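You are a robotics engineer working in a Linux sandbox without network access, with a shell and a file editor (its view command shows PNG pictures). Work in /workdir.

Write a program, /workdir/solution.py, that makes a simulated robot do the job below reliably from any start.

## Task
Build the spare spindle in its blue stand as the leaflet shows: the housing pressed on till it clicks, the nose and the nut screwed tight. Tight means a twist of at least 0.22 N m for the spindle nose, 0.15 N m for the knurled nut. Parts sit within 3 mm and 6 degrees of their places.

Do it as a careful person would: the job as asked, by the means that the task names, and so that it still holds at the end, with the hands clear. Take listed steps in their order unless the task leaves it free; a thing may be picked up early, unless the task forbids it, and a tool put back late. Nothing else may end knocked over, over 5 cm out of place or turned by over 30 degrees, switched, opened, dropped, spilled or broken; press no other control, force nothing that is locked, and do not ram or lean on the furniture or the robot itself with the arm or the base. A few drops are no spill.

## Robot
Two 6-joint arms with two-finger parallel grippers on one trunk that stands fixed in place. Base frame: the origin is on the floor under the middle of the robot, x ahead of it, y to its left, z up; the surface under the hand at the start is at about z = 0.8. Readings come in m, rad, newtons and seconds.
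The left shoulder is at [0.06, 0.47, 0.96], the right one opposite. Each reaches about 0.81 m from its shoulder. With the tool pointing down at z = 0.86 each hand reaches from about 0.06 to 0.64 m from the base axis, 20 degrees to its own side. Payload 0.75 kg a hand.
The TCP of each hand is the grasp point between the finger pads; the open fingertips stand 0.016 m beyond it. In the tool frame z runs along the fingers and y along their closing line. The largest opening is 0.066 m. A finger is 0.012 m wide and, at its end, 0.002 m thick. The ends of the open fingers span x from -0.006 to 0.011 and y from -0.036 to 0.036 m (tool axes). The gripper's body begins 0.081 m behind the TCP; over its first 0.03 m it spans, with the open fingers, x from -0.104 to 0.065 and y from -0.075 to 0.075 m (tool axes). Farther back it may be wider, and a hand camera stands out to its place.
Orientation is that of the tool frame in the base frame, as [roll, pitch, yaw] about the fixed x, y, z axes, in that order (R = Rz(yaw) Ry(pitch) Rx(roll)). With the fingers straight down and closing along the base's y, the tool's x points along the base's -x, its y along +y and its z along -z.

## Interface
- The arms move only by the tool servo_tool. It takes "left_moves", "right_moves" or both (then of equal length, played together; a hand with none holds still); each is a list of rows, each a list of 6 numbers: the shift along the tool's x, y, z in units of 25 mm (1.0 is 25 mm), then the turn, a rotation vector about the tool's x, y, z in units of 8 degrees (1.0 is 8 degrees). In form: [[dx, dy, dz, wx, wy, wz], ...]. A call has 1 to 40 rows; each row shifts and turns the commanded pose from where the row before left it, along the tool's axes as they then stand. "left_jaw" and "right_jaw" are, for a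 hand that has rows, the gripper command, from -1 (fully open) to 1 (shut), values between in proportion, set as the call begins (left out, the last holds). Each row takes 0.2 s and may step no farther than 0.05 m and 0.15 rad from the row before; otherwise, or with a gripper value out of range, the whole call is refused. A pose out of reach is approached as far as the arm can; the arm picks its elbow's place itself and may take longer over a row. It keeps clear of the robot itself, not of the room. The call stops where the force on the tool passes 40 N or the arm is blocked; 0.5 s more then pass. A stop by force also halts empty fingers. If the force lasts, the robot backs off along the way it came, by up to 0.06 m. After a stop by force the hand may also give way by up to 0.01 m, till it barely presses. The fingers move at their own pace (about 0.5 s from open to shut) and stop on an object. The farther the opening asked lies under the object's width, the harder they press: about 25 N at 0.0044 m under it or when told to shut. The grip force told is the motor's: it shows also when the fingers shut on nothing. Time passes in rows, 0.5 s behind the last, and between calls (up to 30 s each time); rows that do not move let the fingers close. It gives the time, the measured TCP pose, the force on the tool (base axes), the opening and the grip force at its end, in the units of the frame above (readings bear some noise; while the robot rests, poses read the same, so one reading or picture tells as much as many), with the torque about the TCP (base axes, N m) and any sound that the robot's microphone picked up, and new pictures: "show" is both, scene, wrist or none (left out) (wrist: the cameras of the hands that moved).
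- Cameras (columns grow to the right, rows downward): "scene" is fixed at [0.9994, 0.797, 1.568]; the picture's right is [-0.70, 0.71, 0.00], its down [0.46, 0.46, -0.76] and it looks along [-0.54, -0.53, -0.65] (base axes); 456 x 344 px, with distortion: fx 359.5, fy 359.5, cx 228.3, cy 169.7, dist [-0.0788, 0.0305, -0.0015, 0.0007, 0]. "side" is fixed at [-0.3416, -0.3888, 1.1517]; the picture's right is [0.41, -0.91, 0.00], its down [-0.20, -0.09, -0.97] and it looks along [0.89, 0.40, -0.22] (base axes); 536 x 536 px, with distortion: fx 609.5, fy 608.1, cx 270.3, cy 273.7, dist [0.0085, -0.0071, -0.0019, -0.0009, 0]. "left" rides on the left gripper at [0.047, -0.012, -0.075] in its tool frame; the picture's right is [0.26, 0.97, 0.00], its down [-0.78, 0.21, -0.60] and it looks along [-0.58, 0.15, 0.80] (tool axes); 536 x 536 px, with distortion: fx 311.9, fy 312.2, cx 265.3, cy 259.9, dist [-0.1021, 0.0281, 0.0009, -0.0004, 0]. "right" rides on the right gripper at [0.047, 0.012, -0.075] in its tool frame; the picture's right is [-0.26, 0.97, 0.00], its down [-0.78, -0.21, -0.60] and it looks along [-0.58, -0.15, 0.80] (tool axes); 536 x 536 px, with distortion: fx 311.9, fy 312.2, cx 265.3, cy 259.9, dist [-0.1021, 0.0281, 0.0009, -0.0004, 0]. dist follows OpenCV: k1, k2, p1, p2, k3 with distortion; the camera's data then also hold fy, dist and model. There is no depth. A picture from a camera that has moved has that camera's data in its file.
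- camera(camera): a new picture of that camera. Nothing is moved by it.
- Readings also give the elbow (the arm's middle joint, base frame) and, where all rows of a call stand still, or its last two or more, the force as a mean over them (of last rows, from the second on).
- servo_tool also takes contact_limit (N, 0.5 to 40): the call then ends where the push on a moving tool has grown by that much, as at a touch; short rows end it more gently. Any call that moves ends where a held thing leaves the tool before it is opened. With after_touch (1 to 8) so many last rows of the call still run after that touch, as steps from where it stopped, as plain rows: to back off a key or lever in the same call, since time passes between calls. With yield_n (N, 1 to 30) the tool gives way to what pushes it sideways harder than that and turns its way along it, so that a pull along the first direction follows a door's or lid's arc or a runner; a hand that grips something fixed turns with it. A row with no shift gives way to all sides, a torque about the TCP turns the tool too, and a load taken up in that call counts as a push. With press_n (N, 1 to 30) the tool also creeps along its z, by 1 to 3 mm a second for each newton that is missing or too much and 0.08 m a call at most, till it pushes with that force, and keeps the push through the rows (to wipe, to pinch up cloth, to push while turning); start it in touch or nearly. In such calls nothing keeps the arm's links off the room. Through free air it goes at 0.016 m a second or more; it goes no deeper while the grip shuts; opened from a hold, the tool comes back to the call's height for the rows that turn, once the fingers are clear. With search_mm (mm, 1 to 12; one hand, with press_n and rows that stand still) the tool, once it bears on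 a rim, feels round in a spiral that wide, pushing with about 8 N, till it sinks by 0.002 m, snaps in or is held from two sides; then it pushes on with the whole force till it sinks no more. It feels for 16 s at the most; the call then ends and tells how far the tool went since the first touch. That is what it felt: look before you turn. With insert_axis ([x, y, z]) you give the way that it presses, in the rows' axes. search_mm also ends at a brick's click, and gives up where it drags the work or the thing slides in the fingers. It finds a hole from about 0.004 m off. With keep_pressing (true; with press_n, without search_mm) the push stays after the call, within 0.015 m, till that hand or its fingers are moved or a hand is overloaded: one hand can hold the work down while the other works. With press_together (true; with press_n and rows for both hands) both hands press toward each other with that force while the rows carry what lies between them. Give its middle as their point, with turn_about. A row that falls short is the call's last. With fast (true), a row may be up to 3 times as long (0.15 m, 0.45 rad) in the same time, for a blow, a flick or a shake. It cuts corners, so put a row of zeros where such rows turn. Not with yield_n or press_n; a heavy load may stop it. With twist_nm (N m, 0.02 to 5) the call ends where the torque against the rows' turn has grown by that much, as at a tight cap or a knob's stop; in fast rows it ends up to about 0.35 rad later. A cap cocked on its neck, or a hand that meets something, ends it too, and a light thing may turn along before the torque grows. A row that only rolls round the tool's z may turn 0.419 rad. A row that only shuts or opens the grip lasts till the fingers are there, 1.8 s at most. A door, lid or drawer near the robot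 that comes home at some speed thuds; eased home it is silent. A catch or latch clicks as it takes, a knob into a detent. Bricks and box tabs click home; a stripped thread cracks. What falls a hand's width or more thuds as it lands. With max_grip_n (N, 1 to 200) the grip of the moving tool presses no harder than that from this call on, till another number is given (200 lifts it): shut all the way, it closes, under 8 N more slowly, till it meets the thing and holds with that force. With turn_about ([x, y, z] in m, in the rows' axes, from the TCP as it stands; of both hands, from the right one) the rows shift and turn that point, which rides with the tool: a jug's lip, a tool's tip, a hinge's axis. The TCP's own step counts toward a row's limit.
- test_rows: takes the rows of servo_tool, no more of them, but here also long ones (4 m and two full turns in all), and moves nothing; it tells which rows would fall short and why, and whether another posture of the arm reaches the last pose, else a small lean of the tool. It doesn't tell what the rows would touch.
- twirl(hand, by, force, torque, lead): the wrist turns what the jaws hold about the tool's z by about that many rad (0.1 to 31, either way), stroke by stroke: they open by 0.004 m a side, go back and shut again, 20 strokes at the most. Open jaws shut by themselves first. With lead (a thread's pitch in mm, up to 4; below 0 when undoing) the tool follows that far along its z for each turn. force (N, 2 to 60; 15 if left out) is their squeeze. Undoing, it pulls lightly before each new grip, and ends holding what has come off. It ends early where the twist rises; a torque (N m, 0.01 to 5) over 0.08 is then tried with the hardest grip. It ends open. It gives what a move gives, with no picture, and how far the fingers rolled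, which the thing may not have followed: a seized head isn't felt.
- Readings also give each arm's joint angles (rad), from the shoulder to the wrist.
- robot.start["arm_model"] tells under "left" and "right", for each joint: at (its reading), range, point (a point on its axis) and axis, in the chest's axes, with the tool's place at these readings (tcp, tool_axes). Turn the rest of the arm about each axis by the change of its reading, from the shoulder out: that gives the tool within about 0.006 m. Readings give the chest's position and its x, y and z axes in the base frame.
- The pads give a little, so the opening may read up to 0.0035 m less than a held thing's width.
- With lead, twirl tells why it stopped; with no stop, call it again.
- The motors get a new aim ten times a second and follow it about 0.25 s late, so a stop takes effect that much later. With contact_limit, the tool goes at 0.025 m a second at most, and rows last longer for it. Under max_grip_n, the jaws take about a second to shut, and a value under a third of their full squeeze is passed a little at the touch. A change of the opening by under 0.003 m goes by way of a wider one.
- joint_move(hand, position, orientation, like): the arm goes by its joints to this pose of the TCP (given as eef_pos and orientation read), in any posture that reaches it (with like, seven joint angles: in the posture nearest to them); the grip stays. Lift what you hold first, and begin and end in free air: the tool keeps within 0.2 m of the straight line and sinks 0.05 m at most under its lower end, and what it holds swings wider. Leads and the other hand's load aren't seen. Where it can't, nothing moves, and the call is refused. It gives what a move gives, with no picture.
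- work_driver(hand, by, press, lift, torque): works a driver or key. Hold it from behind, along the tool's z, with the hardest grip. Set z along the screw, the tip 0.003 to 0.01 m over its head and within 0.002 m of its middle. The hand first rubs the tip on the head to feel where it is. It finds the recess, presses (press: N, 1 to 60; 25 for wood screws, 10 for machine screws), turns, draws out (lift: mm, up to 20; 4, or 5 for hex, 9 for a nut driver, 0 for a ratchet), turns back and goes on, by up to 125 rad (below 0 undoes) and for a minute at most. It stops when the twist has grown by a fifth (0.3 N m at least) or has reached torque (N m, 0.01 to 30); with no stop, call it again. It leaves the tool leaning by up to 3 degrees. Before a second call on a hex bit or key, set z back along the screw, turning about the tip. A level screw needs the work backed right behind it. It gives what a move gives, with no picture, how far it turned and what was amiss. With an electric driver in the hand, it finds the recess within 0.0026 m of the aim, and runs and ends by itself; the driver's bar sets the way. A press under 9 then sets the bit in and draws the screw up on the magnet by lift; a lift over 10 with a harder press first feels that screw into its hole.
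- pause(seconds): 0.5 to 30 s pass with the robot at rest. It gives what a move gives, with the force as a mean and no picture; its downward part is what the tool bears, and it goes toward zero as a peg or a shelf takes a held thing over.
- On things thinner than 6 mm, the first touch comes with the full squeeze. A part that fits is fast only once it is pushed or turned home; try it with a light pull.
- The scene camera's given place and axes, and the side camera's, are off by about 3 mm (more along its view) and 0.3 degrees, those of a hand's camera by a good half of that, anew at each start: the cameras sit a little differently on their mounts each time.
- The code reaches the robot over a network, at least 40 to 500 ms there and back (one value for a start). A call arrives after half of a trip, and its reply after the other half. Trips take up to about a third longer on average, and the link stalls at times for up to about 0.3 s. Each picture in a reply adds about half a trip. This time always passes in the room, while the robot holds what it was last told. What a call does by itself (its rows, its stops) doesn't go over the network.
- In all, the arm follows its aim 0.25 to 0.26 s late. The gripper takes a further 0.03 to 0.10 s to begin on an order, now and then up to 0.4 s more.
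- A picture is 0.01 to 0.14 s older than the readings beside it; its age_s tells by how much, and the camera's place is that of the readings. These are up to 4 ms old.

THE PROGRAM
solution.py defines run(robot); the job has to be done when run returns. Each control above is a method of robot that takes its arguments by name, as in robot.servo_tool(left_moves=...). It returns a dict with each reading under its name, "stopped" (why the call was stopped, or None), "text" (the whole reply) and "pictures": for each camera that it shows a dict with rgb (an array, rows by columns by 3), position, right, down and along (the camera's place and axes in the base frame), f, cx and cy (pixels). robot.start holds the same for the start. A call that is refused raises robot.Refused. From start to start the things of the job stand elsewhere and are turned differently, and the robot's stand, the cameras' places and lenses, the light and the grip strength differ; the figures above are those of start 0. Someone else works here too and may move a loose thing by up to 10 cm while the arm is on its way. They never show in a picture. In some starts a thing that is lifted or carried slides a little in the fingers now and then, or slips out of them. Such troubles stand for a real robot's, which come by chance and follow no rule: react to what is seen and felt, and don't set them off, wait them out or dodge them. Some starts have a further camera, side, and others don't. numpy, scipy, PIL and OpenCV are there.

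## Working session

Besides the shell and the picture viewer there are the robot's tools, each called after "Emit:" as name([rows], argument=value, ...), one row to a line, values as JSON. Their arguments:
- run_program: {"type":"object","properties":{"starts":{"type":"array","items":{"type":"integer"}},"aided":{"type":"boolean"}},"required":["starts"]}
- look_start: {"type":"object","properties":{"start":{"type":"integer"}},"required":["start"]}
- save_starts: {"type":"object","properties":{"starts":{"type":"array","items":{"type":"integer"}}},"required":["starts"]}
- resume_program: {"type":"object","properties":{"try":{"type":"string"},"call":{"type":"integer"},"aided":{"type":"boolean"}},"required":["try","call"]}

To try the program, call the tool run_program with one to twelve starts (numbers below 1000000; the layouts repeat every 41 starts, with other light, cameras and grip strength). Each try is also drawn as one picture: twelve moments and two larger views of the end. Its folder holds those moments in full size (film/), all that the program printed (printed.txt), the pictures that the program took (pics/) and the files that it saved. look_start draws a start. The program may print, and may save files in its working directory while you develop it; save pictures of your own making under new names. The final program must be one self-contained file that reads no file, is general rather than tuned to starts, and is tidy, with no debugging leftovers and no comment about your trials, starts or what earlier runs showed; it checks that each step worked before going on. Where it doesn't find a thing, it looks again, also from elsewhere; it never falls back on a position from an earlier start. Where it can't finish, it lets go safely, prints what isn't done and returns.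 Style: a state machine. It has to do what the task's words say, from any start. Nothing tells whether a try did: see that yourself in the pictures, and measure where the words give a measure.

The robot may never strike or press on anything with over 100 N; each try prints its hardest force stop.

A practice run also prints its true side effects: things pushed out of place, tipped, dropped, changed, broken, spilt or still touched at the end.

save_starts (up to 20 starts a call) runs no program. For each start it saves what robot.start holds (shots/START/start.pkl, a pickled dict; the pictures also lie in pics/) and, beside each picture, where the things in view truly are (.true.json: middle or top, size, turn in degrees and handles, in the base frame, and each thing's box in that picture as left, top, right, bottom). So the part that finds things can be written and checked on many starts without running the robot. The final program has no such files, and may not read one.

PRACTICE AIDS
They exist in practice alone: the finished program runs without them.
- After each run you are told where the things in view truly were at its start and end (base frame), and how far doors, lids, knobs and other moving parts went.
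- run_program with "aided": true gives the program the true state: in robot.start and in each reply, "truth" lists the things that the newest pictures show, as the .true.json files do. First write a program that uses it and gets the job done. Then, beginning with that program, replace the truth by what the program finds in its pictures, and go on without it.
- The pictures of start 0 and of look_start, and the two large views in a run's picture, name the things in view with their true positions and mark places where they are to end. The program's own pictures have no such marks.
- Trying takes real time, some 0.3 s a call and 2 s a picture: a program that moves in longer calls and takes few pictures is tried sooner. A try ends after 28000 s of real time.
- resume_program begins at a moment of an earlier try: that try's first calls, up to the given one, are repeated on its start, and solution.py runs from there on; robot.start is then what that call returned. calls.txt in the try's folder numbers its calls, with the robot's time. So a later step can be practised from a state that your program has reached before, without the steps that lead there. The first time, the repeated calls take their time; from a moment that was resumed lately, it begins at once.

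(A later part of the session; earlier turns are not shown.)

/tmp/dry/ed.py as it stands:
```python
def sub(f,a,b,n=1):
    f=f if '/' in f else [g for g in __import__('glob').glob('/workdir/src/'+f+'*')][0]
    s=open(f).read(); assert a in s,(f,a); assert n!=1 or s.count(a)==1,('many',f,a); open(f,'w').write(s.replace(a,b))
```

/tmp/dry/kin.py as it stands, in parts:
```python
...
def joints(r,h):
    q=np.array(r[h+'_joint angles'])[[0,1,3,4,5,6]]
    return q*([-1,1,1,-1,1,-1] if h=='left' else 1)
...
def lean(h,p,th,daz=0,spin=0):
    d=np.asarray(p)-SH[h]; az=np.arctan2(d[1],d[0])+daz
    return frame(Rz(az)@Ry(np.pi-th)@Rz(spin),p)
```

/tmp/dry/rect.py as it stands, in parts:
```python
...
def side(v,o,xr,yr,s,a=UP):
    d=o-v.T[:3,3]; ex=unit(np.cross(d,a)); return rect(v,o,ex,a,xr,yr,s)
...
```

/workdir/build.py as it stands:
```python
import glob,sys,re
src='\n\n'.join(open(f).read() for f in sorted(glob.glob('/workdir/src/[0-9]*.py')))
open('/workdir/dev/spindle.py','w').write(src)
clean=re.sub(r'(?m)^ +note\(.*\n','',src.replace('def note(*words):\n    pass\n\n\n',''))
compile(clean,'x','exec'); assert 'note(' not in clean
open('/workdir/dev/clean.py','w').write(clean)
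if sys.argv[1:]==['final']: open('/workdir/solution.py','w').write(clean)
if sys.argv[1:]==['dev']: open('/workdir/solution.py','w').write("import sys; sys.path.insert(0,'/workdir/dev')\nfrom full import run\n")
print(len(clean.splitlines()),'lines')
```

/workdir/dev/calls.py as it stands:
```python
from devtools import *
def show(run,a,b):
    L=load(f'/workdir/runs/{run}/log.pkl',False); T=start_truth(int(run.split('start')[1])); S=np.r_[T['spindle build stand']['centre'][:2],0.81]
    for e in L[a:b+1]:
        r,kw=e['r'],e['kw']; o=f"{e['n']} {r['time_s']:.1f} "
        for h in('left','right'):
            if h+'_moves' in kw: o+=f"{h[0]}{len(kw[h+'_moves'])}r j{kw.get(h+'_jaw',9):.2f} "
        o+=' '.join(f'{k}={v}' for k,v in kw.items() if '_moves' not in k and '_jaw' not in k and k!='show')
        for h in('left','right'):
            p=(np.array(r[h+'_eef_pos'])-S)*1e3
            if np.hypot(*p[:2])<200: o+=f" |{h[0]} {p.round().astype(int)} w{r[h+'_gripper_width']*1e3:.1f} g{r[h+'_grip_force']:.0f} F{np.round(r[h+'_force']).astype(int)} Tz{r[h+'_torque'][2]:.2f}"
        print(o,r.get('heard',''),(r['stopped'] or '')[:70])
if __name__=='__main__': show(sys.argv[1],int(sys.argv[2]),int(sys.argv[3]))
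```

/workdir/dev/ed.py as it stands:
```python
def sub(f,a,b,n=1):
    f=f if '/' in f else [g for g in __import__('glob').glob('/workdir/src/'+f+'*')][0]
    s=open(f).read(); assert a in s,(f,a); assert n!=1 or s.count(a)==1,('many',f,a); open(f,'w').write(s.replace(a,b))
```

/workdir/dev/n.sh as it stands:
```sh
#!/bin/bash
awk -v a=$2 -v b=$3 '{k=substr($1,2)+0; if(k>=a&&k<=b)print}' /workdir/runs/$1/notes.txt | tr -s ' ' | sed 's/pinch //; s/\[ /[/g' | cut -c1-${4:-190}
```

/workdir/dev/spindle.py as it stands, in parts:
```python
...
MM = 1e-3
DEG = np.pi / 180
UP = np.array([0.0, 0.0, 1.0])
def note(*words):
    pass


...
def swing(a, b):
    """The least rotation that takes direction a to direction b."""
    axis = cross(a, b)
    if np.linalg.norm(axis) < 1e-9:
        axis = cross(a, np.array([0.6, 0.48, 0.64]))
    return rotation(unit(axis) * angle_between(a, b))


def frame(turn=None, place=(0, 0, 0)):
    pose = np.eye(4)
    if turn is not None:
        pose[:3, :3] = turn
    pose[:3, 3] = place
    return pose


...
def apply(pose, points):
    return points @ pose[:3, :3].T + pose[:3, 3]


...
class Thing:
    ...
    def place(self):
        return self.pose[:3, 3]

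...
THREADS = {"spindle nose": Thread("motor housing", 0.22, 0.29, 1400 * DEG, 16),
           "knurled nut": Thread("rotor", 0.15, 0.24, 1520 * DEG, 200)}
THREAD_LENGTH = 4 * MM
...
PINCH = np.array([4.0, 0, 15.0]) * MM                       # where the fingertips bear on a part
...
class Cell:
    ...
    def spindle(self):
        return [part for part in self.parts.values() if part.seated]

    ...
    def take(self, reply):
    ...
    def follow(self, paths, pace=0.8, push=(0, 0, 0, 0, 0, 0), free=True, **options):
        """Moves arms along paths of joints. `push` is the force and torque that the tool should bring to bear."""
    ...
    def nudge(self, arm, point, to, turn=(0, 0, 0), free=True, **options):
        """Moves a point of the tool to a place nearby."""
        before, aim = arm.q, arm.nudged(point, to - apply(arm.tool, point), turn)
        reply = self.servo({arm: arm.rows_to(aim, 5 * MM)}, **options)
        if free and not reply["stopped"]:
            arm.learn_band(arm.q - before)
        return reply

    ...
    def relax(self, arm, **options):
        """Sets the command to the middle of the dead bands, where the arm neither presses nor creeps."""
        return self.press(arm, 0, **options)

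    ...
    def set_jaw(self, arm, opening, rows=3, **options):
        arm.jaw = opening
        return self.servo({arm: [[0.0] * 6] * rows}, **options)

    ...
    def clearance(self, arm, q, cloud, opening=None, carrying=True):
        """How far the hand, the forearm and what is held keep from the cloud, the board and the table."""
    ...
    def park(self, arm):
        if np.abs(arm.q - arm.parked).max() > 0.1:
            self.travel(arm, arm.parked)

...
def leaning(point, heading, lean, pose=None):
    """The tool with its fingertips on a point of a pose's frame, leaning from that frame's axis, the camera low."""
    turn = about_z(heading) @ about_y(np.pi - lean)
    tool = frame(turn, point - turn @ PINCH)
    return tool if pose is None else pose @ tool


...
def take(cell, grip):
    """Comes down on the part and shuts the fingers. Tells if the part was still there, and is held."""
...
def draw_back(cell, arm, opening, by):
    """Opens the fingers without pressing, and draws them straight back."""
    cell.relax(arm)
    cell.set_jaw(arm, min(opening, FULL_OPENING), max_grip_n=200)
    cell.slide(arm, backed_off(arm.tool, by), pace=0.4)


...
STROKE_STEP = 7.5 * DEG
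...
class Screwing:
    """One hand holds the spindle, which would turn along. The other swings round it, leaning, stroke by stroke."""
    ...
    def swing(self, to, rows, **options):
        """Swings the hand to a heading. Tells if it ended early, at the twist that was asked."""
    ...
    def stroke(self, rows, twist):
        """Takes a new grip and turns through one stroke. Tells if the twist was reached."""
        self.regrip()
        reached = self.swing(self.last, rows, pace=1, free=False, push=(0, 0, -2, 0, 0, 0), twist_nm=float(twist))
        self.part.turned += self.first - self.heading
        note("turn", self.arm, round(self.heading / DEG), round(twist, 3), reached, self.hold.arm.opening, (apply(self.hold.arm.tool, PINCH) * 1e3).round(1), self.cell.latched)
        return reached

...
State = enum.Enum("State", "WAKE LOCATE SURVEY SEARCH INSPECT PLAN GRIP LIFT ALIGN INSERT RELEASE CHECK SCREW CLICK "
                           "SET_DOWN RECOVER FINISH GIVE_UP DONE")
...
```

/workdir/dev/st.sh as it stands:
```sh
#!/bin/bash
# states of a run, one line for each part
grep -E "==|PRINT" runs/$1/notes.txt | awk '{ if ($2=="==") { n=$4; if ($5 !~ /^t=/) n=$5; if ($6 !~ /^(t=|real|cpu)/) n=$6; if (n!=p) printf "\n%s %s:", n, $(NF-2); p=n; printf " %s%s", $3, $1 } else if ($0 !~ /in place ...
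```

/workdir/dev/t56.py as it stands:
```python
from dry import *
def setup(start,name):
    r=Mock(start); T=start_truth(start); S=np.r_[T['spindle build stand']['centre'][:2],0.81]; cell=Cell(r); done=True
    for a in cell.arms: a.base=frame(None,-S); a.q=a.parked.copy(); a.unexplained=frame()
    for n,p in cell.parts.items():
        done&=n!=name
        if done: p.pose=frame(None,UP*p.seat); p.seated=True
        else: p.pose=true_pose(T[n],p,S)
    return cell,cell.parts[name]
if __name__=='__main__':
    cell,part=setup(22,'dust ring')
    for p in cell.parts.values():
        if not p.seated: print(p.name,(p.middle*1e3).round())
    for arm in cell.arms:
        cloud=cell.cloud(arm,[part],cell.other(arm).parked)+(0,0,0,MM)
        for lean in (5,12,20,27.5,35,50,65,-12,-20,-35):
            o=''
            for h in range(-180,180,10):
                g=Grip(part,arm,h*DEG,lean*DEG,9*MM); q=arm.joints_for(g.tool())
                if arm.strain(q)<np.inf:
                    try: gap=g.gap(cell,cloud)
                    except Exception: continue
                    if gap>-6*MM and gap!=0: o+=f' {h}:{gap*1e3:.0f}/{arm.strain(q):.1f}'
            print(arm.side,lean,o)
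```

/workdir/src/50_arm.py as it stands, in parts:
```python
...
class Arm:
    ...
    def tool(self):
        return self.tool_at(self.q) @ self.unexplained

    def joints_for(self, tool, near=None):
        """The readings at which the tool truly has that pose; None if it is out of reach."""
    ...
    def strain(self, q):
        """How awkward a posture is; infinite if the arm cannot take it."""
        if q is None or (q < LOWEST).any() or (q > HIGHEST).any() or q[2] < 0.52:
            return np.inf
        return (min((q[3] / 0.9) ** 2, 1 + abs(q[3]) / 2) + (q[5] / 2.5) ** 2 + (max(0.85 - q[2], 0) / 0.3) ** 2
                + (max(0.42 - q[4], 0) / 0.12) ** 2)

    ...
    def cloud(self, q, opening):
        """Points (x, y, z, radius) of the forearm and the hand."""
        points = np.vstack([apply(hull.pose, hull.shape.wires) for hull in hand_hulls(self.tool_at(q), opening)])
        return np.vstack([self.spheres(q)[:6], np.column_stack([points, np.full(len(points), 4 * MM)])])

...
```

```bash
cd /workdir/dev; python - <<'E'
from ed import sub
sub('30','''# name: the height at which it is held, and how deep between the fingers
HOLDS = {"motor housing": (80 * MM, 8 * MM), "rotor": (165.5 * MM, MM)}''','''# name: the height at which it is held, and how deep between the fingers
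HOLDS = {"motor housing": (80 * MM, 8 * MM), "rotor": (165.5 * MM, 2.5 * MM)}''')
sub('30','''        self.turned = 0

''','''        self.turned = 0

    @property
    def level(self):
        """The height at which its foot should stand on the spindle, as far as it has been turned."""
        thread = THREADS.get(self.name)
        return self.landing - THREAD_LENGTH * min(1, self.turned / thread.length) if thread else self.seat

''')
sub('60','''        return [part for part in self.parts.values() if part.seated]
''','''        return [part for part in self.parts.values() if part.seated]

    def line_up(self):
        """Puts the seated parts on one axis, through the mean of the places at which the upper ones were seen."""
        middle = np.mean([part.place[:2] for part in self.spindle()[3:]], axis=0)
        for part in self.spindle():
            part.pose = frame(None, np.append(middle, part.level))
''')
sub('80','''        point = np.append(body.place[:2], height)
''','''        point = np.append(body.place[:2], height + 15 * MM * (lean - np.pi / 2))
''')
sub('80','''        """The shaft is taken with the fingers resting on the dust ring, clear of the nut."""
''','')
sub('80','''        if self.body.name == "rotor":
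            cell.set_jaw(arm, self.width + 4 * MM, 2)
            for down in (3.5 * MM, 6 * MM):
                cell.nudge(arm, PINCH, tips - UP * down, free=False)
                note("hold", arm)
''','''        if self.body.name == "rotor":
            self.enter_gap(tips)
''')
sub('80','''    def leave(self):
        draw_back(self.cell, self.arm, self.opening, 35 * MM)
''','''    def enter_gap(self, tips):
        """Brings the fingers round the shaft between the nut and the dust ring, and lets them rest on the ring."""
        cell, arm = self.cell, self.arm
        for _ in range(8):
            cell.set_jaw(arm, self.width + 4 * MM, 2)
            note("gap", arm)
            if arm.opening < self.width + 6 * MM:
                break
            on_ring = arm.opening > cell.parts["knurled nut"].width
            cell.set_jaw(arm, self.opening, 1)
            cell.nudge(arm, PINCH, np.append(tips[:2], apply(arm.tool, PINCH)[2] + (3 * MM if on_ring else -1.2 * MM)))
        for down in (3.5 * MM, 6 * MM):
            cell.nudge(arm, PINCH, tips - UP * down, free=False)
            note("hold", arm)

    def leave(self):
        draw_back(self.cell, self.arm, self.opening, 35 * MM)
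''')
sub('80','''            return arm.strain(q) < 3.5 and self.cell''','''            return arm.strain(q) < 3.5 and q[2] > 0.66 and self.cell''')
sub('80','''        """The first and last heading of the longest stroke that the arm can make at that lean."""''','''        """The first and last heading of the longest stroke that the arm can make at that lean, its elbow well bent."""''')
sub('80','''        arm, path = self.arm, [self.arm.q]
        for heading in np.linspace(self.heading, to, rows + 1)[1:]:
            path.append(arm.joints_for(leaning(self.point, heading, self.lean), path[-1]))
        stopped = self.cell.follow({arm: path[1:]}, **options)["stopped"]
''','''        arm, path = self.arm, [self.arm.q] * (1 + wait)
        for heading in np.linspace(self.heading, to, rows + 1)[1:]:
            path.append(arm.joints_for(leaning(self.point, heading, self.lean), path[-1]))
        stopped = self.cell.follow({arm: path[1:]}, **options)["stopped"]
''')
sub('80','''    def swing(self, to, rows, **options):
        """Swings the hand to a heading. Tells''','''    def swing(self, to, rows, wait=0, **options):
        """Swings the hand to a heading, after so many rows of waiting. Tells''')
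sub('80','''        cell.relax(arm)
        self.swing(self.first, 1 + int(abs(self.first - self.heading) / (2.5 * STROKE_STEP)), pace=2.5)
''','''        self.swing(self.first, 1 + int(abs(self.first - self.heading) / (2.5 * STROKE_STEP)), wait=2, pace=2.5)
''')
sub('80','''        Where the fingers slip before the first twist is reached, slow strokes follow, each of which asks for less.
        """
        thread = self.thread
        while self.part.turned < thread.length:
            if self.stroke(round((self.first - self.last) / STROKE_STEP), thread.aim):
                return thread.aim
''','''        A stop long before the thread's end counts only if the next stroke stops too. Where the fingers slip before
        the first twist is reached, slow strokes follow, each of which asks for less.
        """
        thread, stops = self.thread, 0
        while self.part.turned < thread.length:
            stops = stops + 1 if self.stroke(round((self.first - self.last) / STROKE_STEP), thread.aim) else 0
            if stops > (self.part.turned < 0.85 * thread.length):
                return thread.aim
''')
sub('90','''        height, afresh = part.seat if self.tight else part.landing, not self.eyes
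''','''        height, afresh = part.level, not self.eyes
''')
sub('90','''        if part.name in THREADS and part.turned < 0.75 * THREADS[part.name].length:
            self.tight &= part.place[2] < part.seat + 2.5 * MM
        part.pose, part.seated = frame(None, np.append(part.place[:2], height)), True
''','''        if part.name in THREADS:
            self.check_thread()
        part.pose, part.seated = frame(None, np.append(part.place[:2], part.level)), True
''')
sub('90','''    def next_part(self):''','''    def check_thread(self):
        """Goes by the height that was seen where it belies the count of the turns. A part that stands high is not tight."""
        part, length = self.part, THREADS[self.part.name].length
        if abs(part.place[2] - part.level) > 3 * MM:
            part.turned = length * np.clip((part.landing - part.place[2]) / THREAD_LENGTH, 0, 1)
        self.tight &= part.turned > 0.85 * length or part.place[2] < part.seat + 1.2 * MM
        if self.tight:
            part.turned = length

    def next_part(self):''')
sub('90','''        cell, screwing = self.cell, Screwing(self.cell, self.part)
''','''        self.cell.line_up()
        cell, screwing = self.cell, Screwing(self.cell, self.part)
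''')
sub('90','''        cell = self.cell
        holds = [hold''','''        cell = self.cell
        cell.line_up()
        holds = [hold''')
sub('90','''        hold = min(holds, key=lambda hold: hold.strain)
        hold.take()
''','''        hold = sorted(holds, key=lambda hold: hold.strain)[3 * (self.visits[State.CLICK] - 1) % len(holds)]
        cell.park(hold.arm)
        hold.take()
''')
E
cd ..; python build.py dev; cd dev; cat > t69.py <<'E'
from t56 import *
def one(start):
    o=f'{start}:'
    for name in THREADS:
        cell,part=setup(start,name); part.pose=frame(None,UP*part.landing); part.seated=True
        for a in cell.arms: a.opening=0.04
        t=time.time()
        try:
            s=Screwing(cell,part); h=s.hold
            o+=f' {s.arm.side[0]} lean {s.lean/DEG:.0f} span {(s.first-s.last)/DEG:.0f} hold {np.degrees(np.arccos(-h.tool[2,2])):.0f} gap {min(cell.clearance(h.arm,q,cell.cloud(h.arm,[h.body]),h.opening) for q in h.joints)*1e3:.0f} q2 {h.joints[0][2]:.2f} {time.time()-t:.0f}s |'
        except Trouble as e: o+=str(e)
    return o
if __name__=='__main__':
    from multiprocessing import Pool
    for l in Pool(2).imap(one,[0,1,3,17,4,9,11,13,20,21,24,31]): print(l,flush=True)
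E
python t69.py
```

```text
2244 lines
0: r lean 17 span 105 hold 90 gap 4 q2 1.79 4s | r lean 24 span 120 hold 100 gap 11 q2 1.95 2s |
1: r lean 17 span 105 hold 90 gap 4 q2 1.79 4s | r lean 24 span 120 hold 100 gap 11 q2 1.95 2s |
3: l lean 38 span 90 hold 90 gap 9 q2 1.15 2s | l lean 38 span 45 hold 100 gap 11 q2 0.84 1s |
17: l lean 38 span 90 hold 90 gap 9 q2 1.15 2s | l lean 38 span 45 hold 100 gap 11 q2 0.84 2s |
4: r lean 17 span 120 hold 90 gap 2 q2 1.36 2s | r lean 17 span 180 hold 100 gap 8 q2 1.56 1s |
9: r lean 17 span 150 hold 90 gap 5 q2 1.60 4s | r lean 24 span 135 hold 100 gap 11 q2 1.64 2s |
11: r lean 17 span 165 hold 90 gap 5 q2 1.73 3s | r lean 17 span 135 hold 90 gap 10 q2 1.78 1s |
13: r lean 17 span 105 hold 90 gap 2 q2 0.86 2s | r lean 17 span 180 hold 100 gap 11 q2 1.15 2s |
20: l lean 17 span 135 hold 90 gap 8 q2 1.11 3s | l lean 24 span 120 hold 90 gap 10 q2 0.79 1s |
21: r lean 17 span 142 hold 90 gap 5 q2 1.19 3s | r lean 24 span 135 hold 100 gap 11 q2 1.24 2s |
24: l lean 31 span 105 hold 80 gap 10 q2 1.09 2s | l lean 24 span 60 hold 90 gap 10 q2 0.60 2s |
31: r lean 24 span 120 hold 90 gap 4 q2 1.44 2s | r lean 24 span 75 hold 90 gap 10 q2 1.32 1s |
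```

```bash
cd /workdir/dev; python - <<'E'
from ed import sub
sub('50','''STIFFNESS =''','''WELL_BENT = 0.66                                            # straighter than this, the elbow follows short moves badly
STIFFNESS =''')
sub('80','q[2] > 0.66 and','q[2] > WELL_BENT and')
sub('80','''        return sorted((hold for hold in holds if hold.strain < 6
''','''        return sorted((hold for hold in holds if hold.strain < 6 and hold.joints[0][2] > WELL_BENT
''')
E
cd ..; python build.py dev; cd dev; sed -i 's/\[0,1,3,17,4,9,11,13,20,21,24,31\]/[3,20,24,13]/' t69.py; python t69.py; python dry.py 3 10
```

```text
2245 lines
3: l lean 38 span 90 hold 90 gap 9 q2 1.15 2s | l lean 38 span 45 hold 100 gap 11 q2 0.84 2s |
20: l lean 17 span 135 hold 90 gap 8 q2 1.11 4s | l lean 24 span 120 hold 90 gap 10 q2 0.79 2s |
24: l lean 31 span 105 hold 80 gap 10 q2 1.09 3s | l lean 24 span 60 hold 90 gap 10 q2 1.13 2s |
13: r lean 17 span 105 hold 90 gap 2 q2 0.86 2s | r lean 17 span 180 hold 100 gap 11 q2 1.15 2s |
3: left 0 sim 944 grip 401 cpu 103 l38/90/90 nut:4.35,right,28,39 l38/38/100 {('SET_DOWN', 'knurled nut'): np.float64(-1.1)}
10: left 0 sim 848 grip 366 cpu 94 r17/105/90 collet:5.79,right,58,26 r24/120/100 {('GRIP', 'brass collet'): np.float64(0.4)}
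```

Emit:
run_program(starts=[44,133,106,136])

```text
start 44: the program ran to its end; ended at 690 s after 288 calls; force stops 0; side effects: none; picture: runs/049_start44/film.png
truly, at the start (base frame, m): rear cover middle [0.431, 0.057, 0.823], turned 17.0 degrees; small bearing middle [0.396, -0.098, 0.806], turned -24.0 degrees; rotor middle [0.625, 0.265, 0.89], turned -90.0 degrees; cooling fan middle [0.463, 0.189, 0.815], turned -93.0 degrees; large bearing middle [0.398, 0.128, 0.806], turned 169.0 degrees; dust ring middle [0.476, -0.187, 0.814], turned 135.0 degrees; brass collet middle [0.45, -0.084, 0.819], turned -160.0 degrees; long trimming burr middle [0.635, -0.18, 0.835], turned -90.0 degrees; motor housing middle [0.43, 0.296, 0.847], turned -85.0 degrees; spindle nose middle [0.564, -0.085, 0.828], turned -70.0 degrees; knurled nut middle [0.524, -0.267, 0.811], turned 142.0 degrees; spindle build stand middle [0.545, 0.04, 0.826], turned -90.0 degrees; spindle kit board middle [0.55, 0.04, 0.82], turned -90.0 degrees; spindle leaflet middle [0.542, 0.566, 0.933], turned -96.0 degrees
truly, at the end (base frame, m): rear cover middle [0.546, 0.04, 0.848], turned 28.0 degrees; small bearing middle [0.499, -0.119, 0.816], turned 118.0 degrees; rotor middle [0.625, 0.265, 0.89], turned -90.0 degrees; cooling fan middle [0.463, 0.189, 0.815], turned -93.0 degrees; large bearing middle [0.398, 0.128, 0.806], turned 169.0 degrees; dust ring middle [0.476, -0.187, 0.814], turned 135.0 degrees; brass collet middle [0.45, -0.084, 0.819], turned -160.0 degrees; long trimming burr middle [0.635, -0.18, 0.835], turned -90.0 degrees; motor housing middle [0.43, 0.296, 0.847], turned -85.0 degrees; spindle nose middle [0.564, -0.085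, 0.828], turned -70.0 degrees; knurled nut middle [0.524, -0.267, 0.811], turned 142.0 degrees
truly, parts that move: toggle clamp lever turns from 0 (shut) to 62 (open) degrees: -0 at the start, -0 to -0 on the way, -0 at the end; toggle clamp arm turns from -1 (shut) to 100 (open) degrees: 0 at the start, 0 to 0 on the way, 0 at the end
LIFT: the small bearing slipped out of the right hand
left: 10 sim 690 real 575 calls 288

start 133: the program ran to its end; ended at 1187 s after 404 calls; force stops 0; side effects: sp housing is still touched; picture: runs/049_start133/film.png
truly, at the start (base frame, m): rear cover middle [0.286, 0.184, 0.823], turned 167.0 degrees; small bearing middle [0.323, -0.098, 0.816], turned 61.0 degrees; rotor middle [0.475, 0.215, 0.89], turned -90.0 degrees; cooling fan middle [0.292, 0.28, 0.812], turned -78.0 degrees; large bearing middle [0.392, -0.176, 0.816], turned -75.0 degrees; dust ring middle [0.288, -0.245, 0.814], turned -23.0 degrees; brass collet middle [0.314, -0.353, 0.806], turned -19.0 degrees; long trimming burr middle [0.485, -0.23, 0.835], turned -90.0 degrees; motor housing middle [0.397, 0.151, 0.847], turned 101.0 degrees; spindle nose middle [0.403, -0.317, 0.823], turned 141.0 degrees; knurled nut middle [0.28, -0.05, 0.821], turned 30.0 degrees; spindle build stand middle [0.395, -0.01, 0.826], turned -90.0 degrees; spindle kit board middle [0.4, -0.01, 0.82], turned -90.0 degrees; toggle clamp lever middle [0.629, -0.097, 0.917], turned to -0.0 degrees (shut 0.0, open 62.0)
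truly, at the end (base frame, m): rear cover middle [0.395, -0.01, 0.848], turned 148.0 degrees; small bearing middle [0.396, -0.01, 0.861], turned 55.0 degrees; rotor middle [0.395, -0.01, 0.917], turned -160.0 degrees; cooling fan middle [0.292, 0.28, 0.812], turned -78.0 degrees; large bearing middle [0.392, -0.176, 0.816], turned -75.0 degrees; dust ring middle [0.288, -0.245, 0.814], turned -23.0 degrees; brass collet middle [0.314, -0.353, 0.806], turned -19.0 degrees; long trimming burr middle [0.485, -0.23, 0.835], turned -90.0 degrees; motor housing middle [0.202, -0.032, 0.83], turned 77.0 degrees; spindle nose middle [0.403, -0.317, 0.823], turned 141.0 degrees; knurled nut middle [0.28, -0.05, 0.821], turned 30.0 degrees; spindle leaflet middle [0.406, 0.532, 0.933], turned -91.0 degrees; spindle build stand middle [0.395, -0.01, 0.826], turned -90.0 degrees; spindle kit board middle [0.4, -0.01, 0.82], turned -90.0 degrees
truly, parts that move: toggle clamp lever turns from 0 (shut) to 62 (open) degrees: -0 at the start, -0 to -0 on the way, -0 at the end; toggle clamp arm turns from -1 (shut) to 100 (open) degrees: 0 at the start, 0 to 0 on the way, 0 at the end
ALIGN: the right arm was stopped: stopped in row 5 (right hand): the arm was blocked; the commanded pose is now the measured one
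ALIGN: the right arm was stopped: stopped in row 14 (right hand): the arm was blocked; the commanded pose is now the measured one
ALIGN: the right arm was stopped: stopped in row 6 (right hand): the arm was blocked; the commanded pose is now the measured one
ALIGN: the right arm was stopped: stopped in row 9 (right hand): the arm was blocked; the commanded pose is now the measured one
SET_DOWN: the motor housing slipped out of the right hand
left: 8 sim 1187 real 1156 calls 404

start 106: the program ran to its end; ended at 1632 s after 611 calls; force stops 0; side effects: none; picture: runs/049_start106/film.png
truly, at the start (base frame, m): rear cover middle [0.372, 0.145, 0.823], turned -35.0 degrees; small bearing middle [0.364, 0.24, 0.813], turned -79.0 degrees; rotor middle [0.575, 0.265, 0.89], turned -90.0 degrees; cooling fan middle [0.536, 0.156, 0.815], turned -16.0 degrees; large bearing middle [0.514, -0.134, 0.816], turned 39.0 degrees; dust ring middle [0.354, -0.132, 0.804], turned 146.0 degrees; brass collet middle [0.42, -0.246, 0.809], turned -29.0 degrees; long trimming burr middle [0.585, -0.18, 0.835], turned -90.0 degrees; motor housing middle [0.39, 0.057, 0.847], turned -179.0 degrees; spindle nose middle [0.524, -0.264, 0.823], turned 106.0 degrees; knurled nut middle [0.523, -0.083, 0.821], turned -102.0 degrees; spindle build stand middle [0.495, 0.04, 0.826], turned -90.0 degrees; spindle kit board middle [0.5, 0.04, 0.82], turned -90.0 degrees; toggle clamp lever middle [0.729, -0.047, 0.917], turned to -0.0 degrees (shut 0.0, open 62.0)
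truly, at the end (base frame, m): rear cover middle [0.496, 0.048, 0.863], turned -18.0 degrees; small bearing middle [0.463, -0.033, 0.816], turned 31.0 degrees; rotor middle [0.702, 0.093, 0.815], turned -12.0 degrees; cooling fan middle [0.536, 0.217, 0.815], turned -100.0 degrees; large bearing middle [0.491, 0.032, 0.898], turned -137.0 degrees; dust ring middle [0.354, -0.132, 0.804], turned 146.0 degrees; brass collet middle [0.42, -0.246, 0.809], turned -29.0 degrees; long trimming burr middle [0.585, -0.18, 0.835], turned -90.0 degrees; motor housing middle [0.49, 0.006, 0.87], turned 179.0 degrees; spindle nose middle [0.524, -0.264, 0.823], turned 106.0 degrees; knurled nut middle [0.523, -0.083, 0.821], turned -102.0 degrees
truly, parts that move: toggle clamp lever turns from 0 (shut) to 62 (open) degrees: -0 at the start, -0 to -0 on the way, -0 at the end; toggle clamp arm turns from -1 (shut) to 100 (open) degrees: 0 at the start, 0 to 0 on the way, 0 at the end
GRIP: the right arm was stopped: a pose was out of reach
GRIP: the large bearing is not where it was
GRIP: the large bearing is not where it was
GRIP: the large bearing is not where it was
GRIP: the large bearing is not where it was
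left: 6 sim 1632 real 1396 calls 611

start 136: the program ran to its end; ended at 1482 s after 575 calls; force stops 0; side effects: none; picture: runs/049_start136/film.png
truly, at the start (base frame, m): rear cover middle [0.372, 0.006, 0.823], turned -42.0 degrees; small bearing middle [0.314, -0.127, 0.813], turned -21.0 degrees; rotor middle [0.525, 0.065, 0.89], turned -90.0 degrees; cooling fan middle [0.451, 0.07, 0.815], turned -58.0 degrees; large bearing middle [0.327, -0.206, 0.816], turned 95.0 degrees; dust ring middle [0.524, -0.307, 0.814], turned -51.0 degrees; brass collet middle [0.524, -0.183, 0.819], turned -42.0 degrees; long trimming burr middle [0.535, -0.38, 0.835], turned -90.0 degrees; motor housing middle [0.473, -0.006, 0.847], turned -19.0 degrees; spindle nose middle [0.454, -0.272, 0.828], turned 72.0 degrees; knurled nut middle [0.504, -0.467, 0.812], turned -52.0 degrees; spindle build stand middle [0.445, -0.16, 0.826], turned -90.0 degrees; spindle kit board middle [0.45, -0.16, 0.82], turned -90.0 degrees; spindle leaflet middle [0.45, 0.398, 0.933], turned -85.0 degrees; collet nut middle [0.74, 0.058, 0.85], turned 0.0 degrees; black router burr middle [0.74, 0.031, 0.85], turned 0.0 degrees
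truly, at the end (base frame, m): rear cover middle [0.445, -0.16, 0.848], turned -66.0 degrees; small bearing middle [0.445, -0.16, 0.861], turned -61.0 degrees; rotor middle [0.445, -0.16, 0.917], turned 163.0 degrees; cooling fan middle [0.445, -0.16, 0.932], turned -52.0 degrees; large bearing middle [0.445, -0.16, 0.943], turned 32.0 degrees; dust ring middle [0.445, -0.16, 0.96], turned -45.0 degrees; long trimming burr middle [0.445, -0.16, 1.01], turned -57.0 degrees; motor housing middle [0.445, -0.16, 0.892], turned -33.0 degrees; spindle nose middle [0.445, -0.16, 0.937], turned 87.0 degrees; knurled nut middle [0.445, -0.16, 0.995], turned -22.0 degrees; spindle leaflet middle [0.45, 0.398, 0.933], turned -85.0 degrees; spindle build stand middle [0.445, -0.159, 0.826], turned -90.0 degrees; spindle kit board middle [0.45, -0.16, 0.82], turned -90.0 degrees
truly, parts that move: toggle clamp lever turns from 0 (shut) to 62 (open) degrees: -0 at the start, -0 to -0 on the way, -0 at the end; toggle clamp arm turns from -1 (shut) to 100 (open) degrees: 0 at the start, 0 to 0 on the way, 0 at the end
ALIGN: the right arm was stopped: stopped in row 6 (right hand): the arm was blocked; the commanded pose is now the measured one
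ALIGN: the right arm was stopped: stopped in row 6 (right hand): the arm was blocked; the commanded pose is now the measured one
The spindle nose took a twist of 0.29 N m
The knurled nut took a twist of 0.15 N m
left: 0 sim 1482 real 1702 calls 575
```

```bash
cd /workdir; for s in 44 133 106 136; do echo "--- $s"; dev/st.sh 049_start$s | cut -c1-900; done
```

```text
--- 44

cover t=0: WAKE@0 LOCATE@2 SURVEY@2 pgla@41 irc
bearing t=171: pgla@75 INSERT@85 LIFT@90 ALIGN@92 INSERT@103 LIFT@117 ALIGN@119 INSERT@130 LIFT@135 ALIGN@138 INSERT@149 LIFT@155 ALIGN@159 SET_DOWN@159 PLAN@170 INSPECT@170 pgla@185 ALIGN@189 ALIGN@194 ALIGN@199 ALIGN@204 SET_DOWN@204 PLAN@215 INSPECT@215 pgla@230 ALIGN@234 SET_DOWN@234 PLAN@245 INSPECT@245 PLAN@249 GRIP@249 LIFT@258 !! RECOVER@259 SEARCH@262 pgla@277 GIVE_UP@277
--- 133

cover t=0: WAKE@0 LOCATE@1 SURVEY@1 pgla@37 irc
bearing t=154: pgla@71 irc
rotor t=218: pgla@104 irc
housing t=290: pgla@141 !! RECOVER@142 LIFT@142 ALIGN@144 !! RECOVER@145 LIFT@145 ALIGN@147 !! RECOVER@148 LIFT@148 ALIGN@150 !! RECOVER@151 LIFT@151 ALIGN@155 SET_DOWN@155 !! RECOVER@156 SEARCH@159 SURVEY@163 SURVEY@189 CHECK@215 SEARCH@238 SURVEY@243 SURVEY@269 CHECK@295 SEARCH@318 SURVEY@323 SURVEY@349 CHECK@375 SEARCH@398 SURVEY@403 GIVE_UP@403
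--- 106

cover t=0: WAKE@0 LOCATE@1 SURVEY@1 pgla@38 irc
bearing t=171: PLAN@60 INSPECT@60 pgla@77 irc
rotor t=256: pgla@109 irc
housing t=323: pgla@144 irc
fan t=399: pgla@188 irc
bearing t=463: pgla@224 irc PLAN@246 GRIP@246 !! RECOVER@247 PLAN@250 GRIP@250 !! RECOVER@255 CHECK@255 SEARCH@266 SURVEY@271 PLAN@296 INSPECT@296 pgla@311 LIFT@322 ALIGN@324 irc CHECK@375 SEARCH@386 SURVEY@391 CHECK@416 PLAN@426 GRIP@426 !! RECOVER@430 CHECK@430 SEARCH@441 SURVEY@446 SURVEY@472 CHECK@498 SEARCH@509 SURVEY@514 SURVEY@539 CHECK@566 PLAN@576 GRIP@576 !! RECOVER@580 CHECK@580 PLAN@590 GRIP@590 !! RECOVER@594 CHECK@594 SEARCH@605 SURVEY@610 GIVE_UP@610
--- 136

cover t=0: WAKE@0 LOCATE@2 SURVEY@2 pgla@38 irc
bearing t=165: PLAN@59 INSPECT@59 pgla@75 irc
rotor t=258: pgla@112 !! RECOVER@113 LIFT@113 ALIGN@115 !! RECOVER@116 LIFT@116 ALIGN@120 irc
housing t=394: pgla@163 irc
fan t=493: pgla@211 irc
bearing t=572: pgla@247 irc
nose t=642: pgla@282 irc SCREW@306 !! CHECK@363
ring t=874: pgla@377 irc
collet t=951: PLAN@398 INSPECT@398 pgla@415 irc
burr t=1038: pgla@446 irc
nut t=1102: PLAN@464 INSPECT@464 pgla@480 irc SCREW@500 !! CHECK@570
real=1689 t=1455: FINISH@571
```

```bash
cd /workdir; dev/n.sh 049_start133 128 160 200; cd dev; python calls.py 049_start133 139 157 | cut -c1-250; python calls.py 049_start136 110 121 | cut -c1-250
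```

```text
[128] #33 find_on_spindle<check [0.3 -0.2 29.5] tilt [-0.2 0.1] stand:242/0.74 rotor:433/0.76 stand:284/0.80 rotor:358/0.73 l:0.73,0.7mm r:0.76,0.1mm
[128] PRINT The rotor is in place.
[128] == PLAN motor housing t=290 real=284 cpu=46
[128] plan motor housing 0.55 right 42 66
[128] == GRIP motor housing t=290 real=284 cpu=46
[133] #34 take<grip [1.9 160.6 0.4] tilt [-0. 0.1] housing:555/0.65 r:0.60,0.4mm
[134] step 37.00000000000001 [-1. -0.7 -3.2] [0.3 0.9 1.9]
[135] step 12.0 [0.1 -0.6 1.3] [0.4 0. 0.1]
[136] #35 take<grip [1.8 160.9 0.5] tilt [0. 0.] housing:744/0.71 r:0.70,0.3mm
[137] step 3.0 [-0.2 0.1 -1.3] [0.2 -0.4 1.3]
[138] step 0.3 [0.7 0.1 -0.2] [0.2 1.5 1.2]
[139] gripped right open 51.5 [2. 161.2 49.8] F [-0.6 -2.4 5.6]
[139] == LIFT motor housing t=318 real=301 cpu=47
[141] #36 lift [-0.3 157.7 19.9] tilt [1.4 1.6] inhand [-0.5 -0.1 -0.6] lean 42 housing:747/0.74 r:0.71,0.3mm
[141] == ALIGN motor housing t=323 real=306 cpu=47
[142] PRINT ALIGN: the right arm was stopped: stopped in row 5 (right hand): the arm was blocked; the commanded pose is now the measured one
[142] == RECOVER motor housing t=325 real=308 cpu=48
[142] == LIFT motor housing t=325 real=308 cpu=48
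[144] #37 lift [-9.1 139.6 27. ] tilt [1.1 2.5] inhand [-0.9 -0.1 -0.7] lean 36 housing:726/0.76 r:0.72,1.0mm
[144] == ALIGN motor housing t=330 real=313 cpu=48
[145] PRINT ALIGN: the right arm was stopped: stopped in row 14 (right hand): the arm was blocked; the commanded pose is now the measured one
[145] == RECOVER motor housing t=334 real=316 cpu=48
[145] == LIFT motor housing t=334 real=316 cpu=48
[147] #38 lift [-112.8 164.1 89. ] tilt [18.4 1.7] inhand [-0.9 -0.1 -0.7] lean 36 housing:726/0.75 r:0.74,0.3mm
[147] == ALIGN motor housing t=339 real=321 cpu=49
[148] PRINT ALIGN: the right arm was stopped: stopped in row 6 (right hand): the arm was blocked; the commanded pose is now the measured one
[148] == RECOVER motor housing t=341 real=322 cpu=49
[148] == LIFT motor housing t=341 real=322 cpu=49
[150] #39 lift [-96.9 137.1 75.6] tilt [18.9 7.3] inhand [-0.9 -0.1 -0.7] lean 36 housing:725/0.76 r:0.75,0.2mm
[150] == ALIGN motor housing t=348 real=327 cpu=49
[151] PRINT ALIGN: the right arm was stopped: stopped in row 9 (right hand): the arm was blocked; the commanded pose is now the measured one
[151] == RECOVER motor housing t=351 real=330 cpu=50
[151] == LIFT motor housing t=351 real=330 cpu=50
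[155] #40 lift [-147.6 -11. 24.3] tilt [21.4 14.3] inhand [-0.9 -0.1 -0.7] lean 36 stand:46/0.82 housing:726/0.75 r:0.76,0.5mm
[155] == ALIGN motor housing t=378 real=348 cpu=50
[155] == SET_DOWN motor housing t=378 real=348 cpu=50
[156] PRINT SET_DOWN: the motor housing slipped out of the right hand
[156] == RECOVER motor housing t=381 real=350 cpu=50
[159] == SEARCH motor housing t=385 real=353 cpu=50
139 318.5 r3r j1.00 max_grip_n=200 |r [ -6 160  64] w51.5 g30 F[-1 -2  6] Tz-0.07  
140 322.2 r15r j1.00  |r [ -6 158  83] w51.5 g30 F[ 2  4 -8] Tz0.01  
141 323.1 r1r j1.00  |r [ -6 158  84] w51.5 g30 F[ 2  4 -7] Tz0.01  
142 325.2 r23r j1.00  |r [-13 144  67] w51.6 g30 F[ 0  1 -3] Tz-0.01  stopped in row 5 (right hand): the arm was blocked; the commanded pose
143 329.0 r15r j1.00  |r [-13 142  90] w51.6 g30 F[ 0  2 -7] Tz-0.03  
144 329.9 r1r j1.00  |r [-13 142  91] w51.6 g30 F[ 3  6 -8] Tz0.03  
145 334.0 r29r j1.00  |r [-96 162 110] w51.6 g30 F[-2 -5 -5] Tz0.04  stopped in row 14 (right hand): the arm was blocked; the commanded pos
146 337.9 r16r j1.00  |r [-95 165 148] w51.6 g30 F[-4 -8 -5] Tz-0.05  
147 338.8 r1r j1.00  |r [-95 165 148] w51.6 g30 F[-4 -9 -5] Tz-0.02  
148 341.0 r23r j1.00  |r [-78 145 104] w51.6 g30 F[-4 -8 -6] Tz-0.04  stopped in row 6 (right hand): the arm was blocked; the commanded pose
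149 346.6 r24r j1.00  |r [-79 144 134] w51.6 g30 F[-2  0 -4] Tz-0.04  
150 347.5 r1r j1.00  |r [-79 144 134] w51.6 g30 F[-1 -1 -4] Tz0.02  
151 350.6 r29r j1.00  |r [-68 123 111] w51.6 g30 F[-2 -4 -4] Tz-0.02  stopped in row 9 (right hand): the arm was blocked; the commanded pose
152 359.4 r40r j1.00  |r [-74 112 117] w51.6 g30 F[ 5 11 -3] Tz0.04  
153 368.1 r40r j1.00  |r [-83  97 101] w51.6 g30 F[ 4 10 -4] Tz0.01  
154 376.6 r39r j1.00  |r [-127    3   82] w51.6 g30 F[ 2  5 -5] Tz0.01  
155 377.5 r1r j1.00  |r [-127    3   82] w51.6 g30 F[ 2  4 -5] Tz0.01  
156 380.9 r32r j1.00  |r [-128   -5  170] w0.0 g21 F[ 0  1 -1] Tz0.00  stopped in row 12 (right hand): the held thing left the tool; the comm
157 381.8 r1r j1.00  |r [-128   -5  170] w0.0 g21 F[1 2 0] Tz0.01  
110 290.6 r3r j1.00 max_grip_n=200  
111 295.7 r21r j1.00   
112 296.6 r1r j1.00   
113 299.1 r37r j1.00   stopped in row 6 (right hand): the arm was blocked; the commanded pose
114 304.7 r23r j1.00   
115 305.7 r1r j1.00   
116 308.0 r32r j1.00   stopped in row 6 (right hand): the arm was blocked; the commanded pose
117 316.9 r40r j1.00  |r [ 42 187 154] w28.2 g30 F[ 8 10 -2] Tz0.00  
118 325.7 r40r j1.00  |r [ 38 183 226] w28.2 g31 F[-6 -7 -6] Tz-0.01  
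119 329.9 r17r j1.00  |r [ 39 185 220] w28.2 g31 F[ 3  4 -1] Tz-0.02  
120 330.9 r1r j1.00  |r [ 39 185 219] w28.2 g31 F[ 3  3 -2] Tz0.01  
121 337.6 r27r j1.00  |r [ -9  -1 196] w28.2 g31 F[ 6  7 -2] Tz0.07  
```

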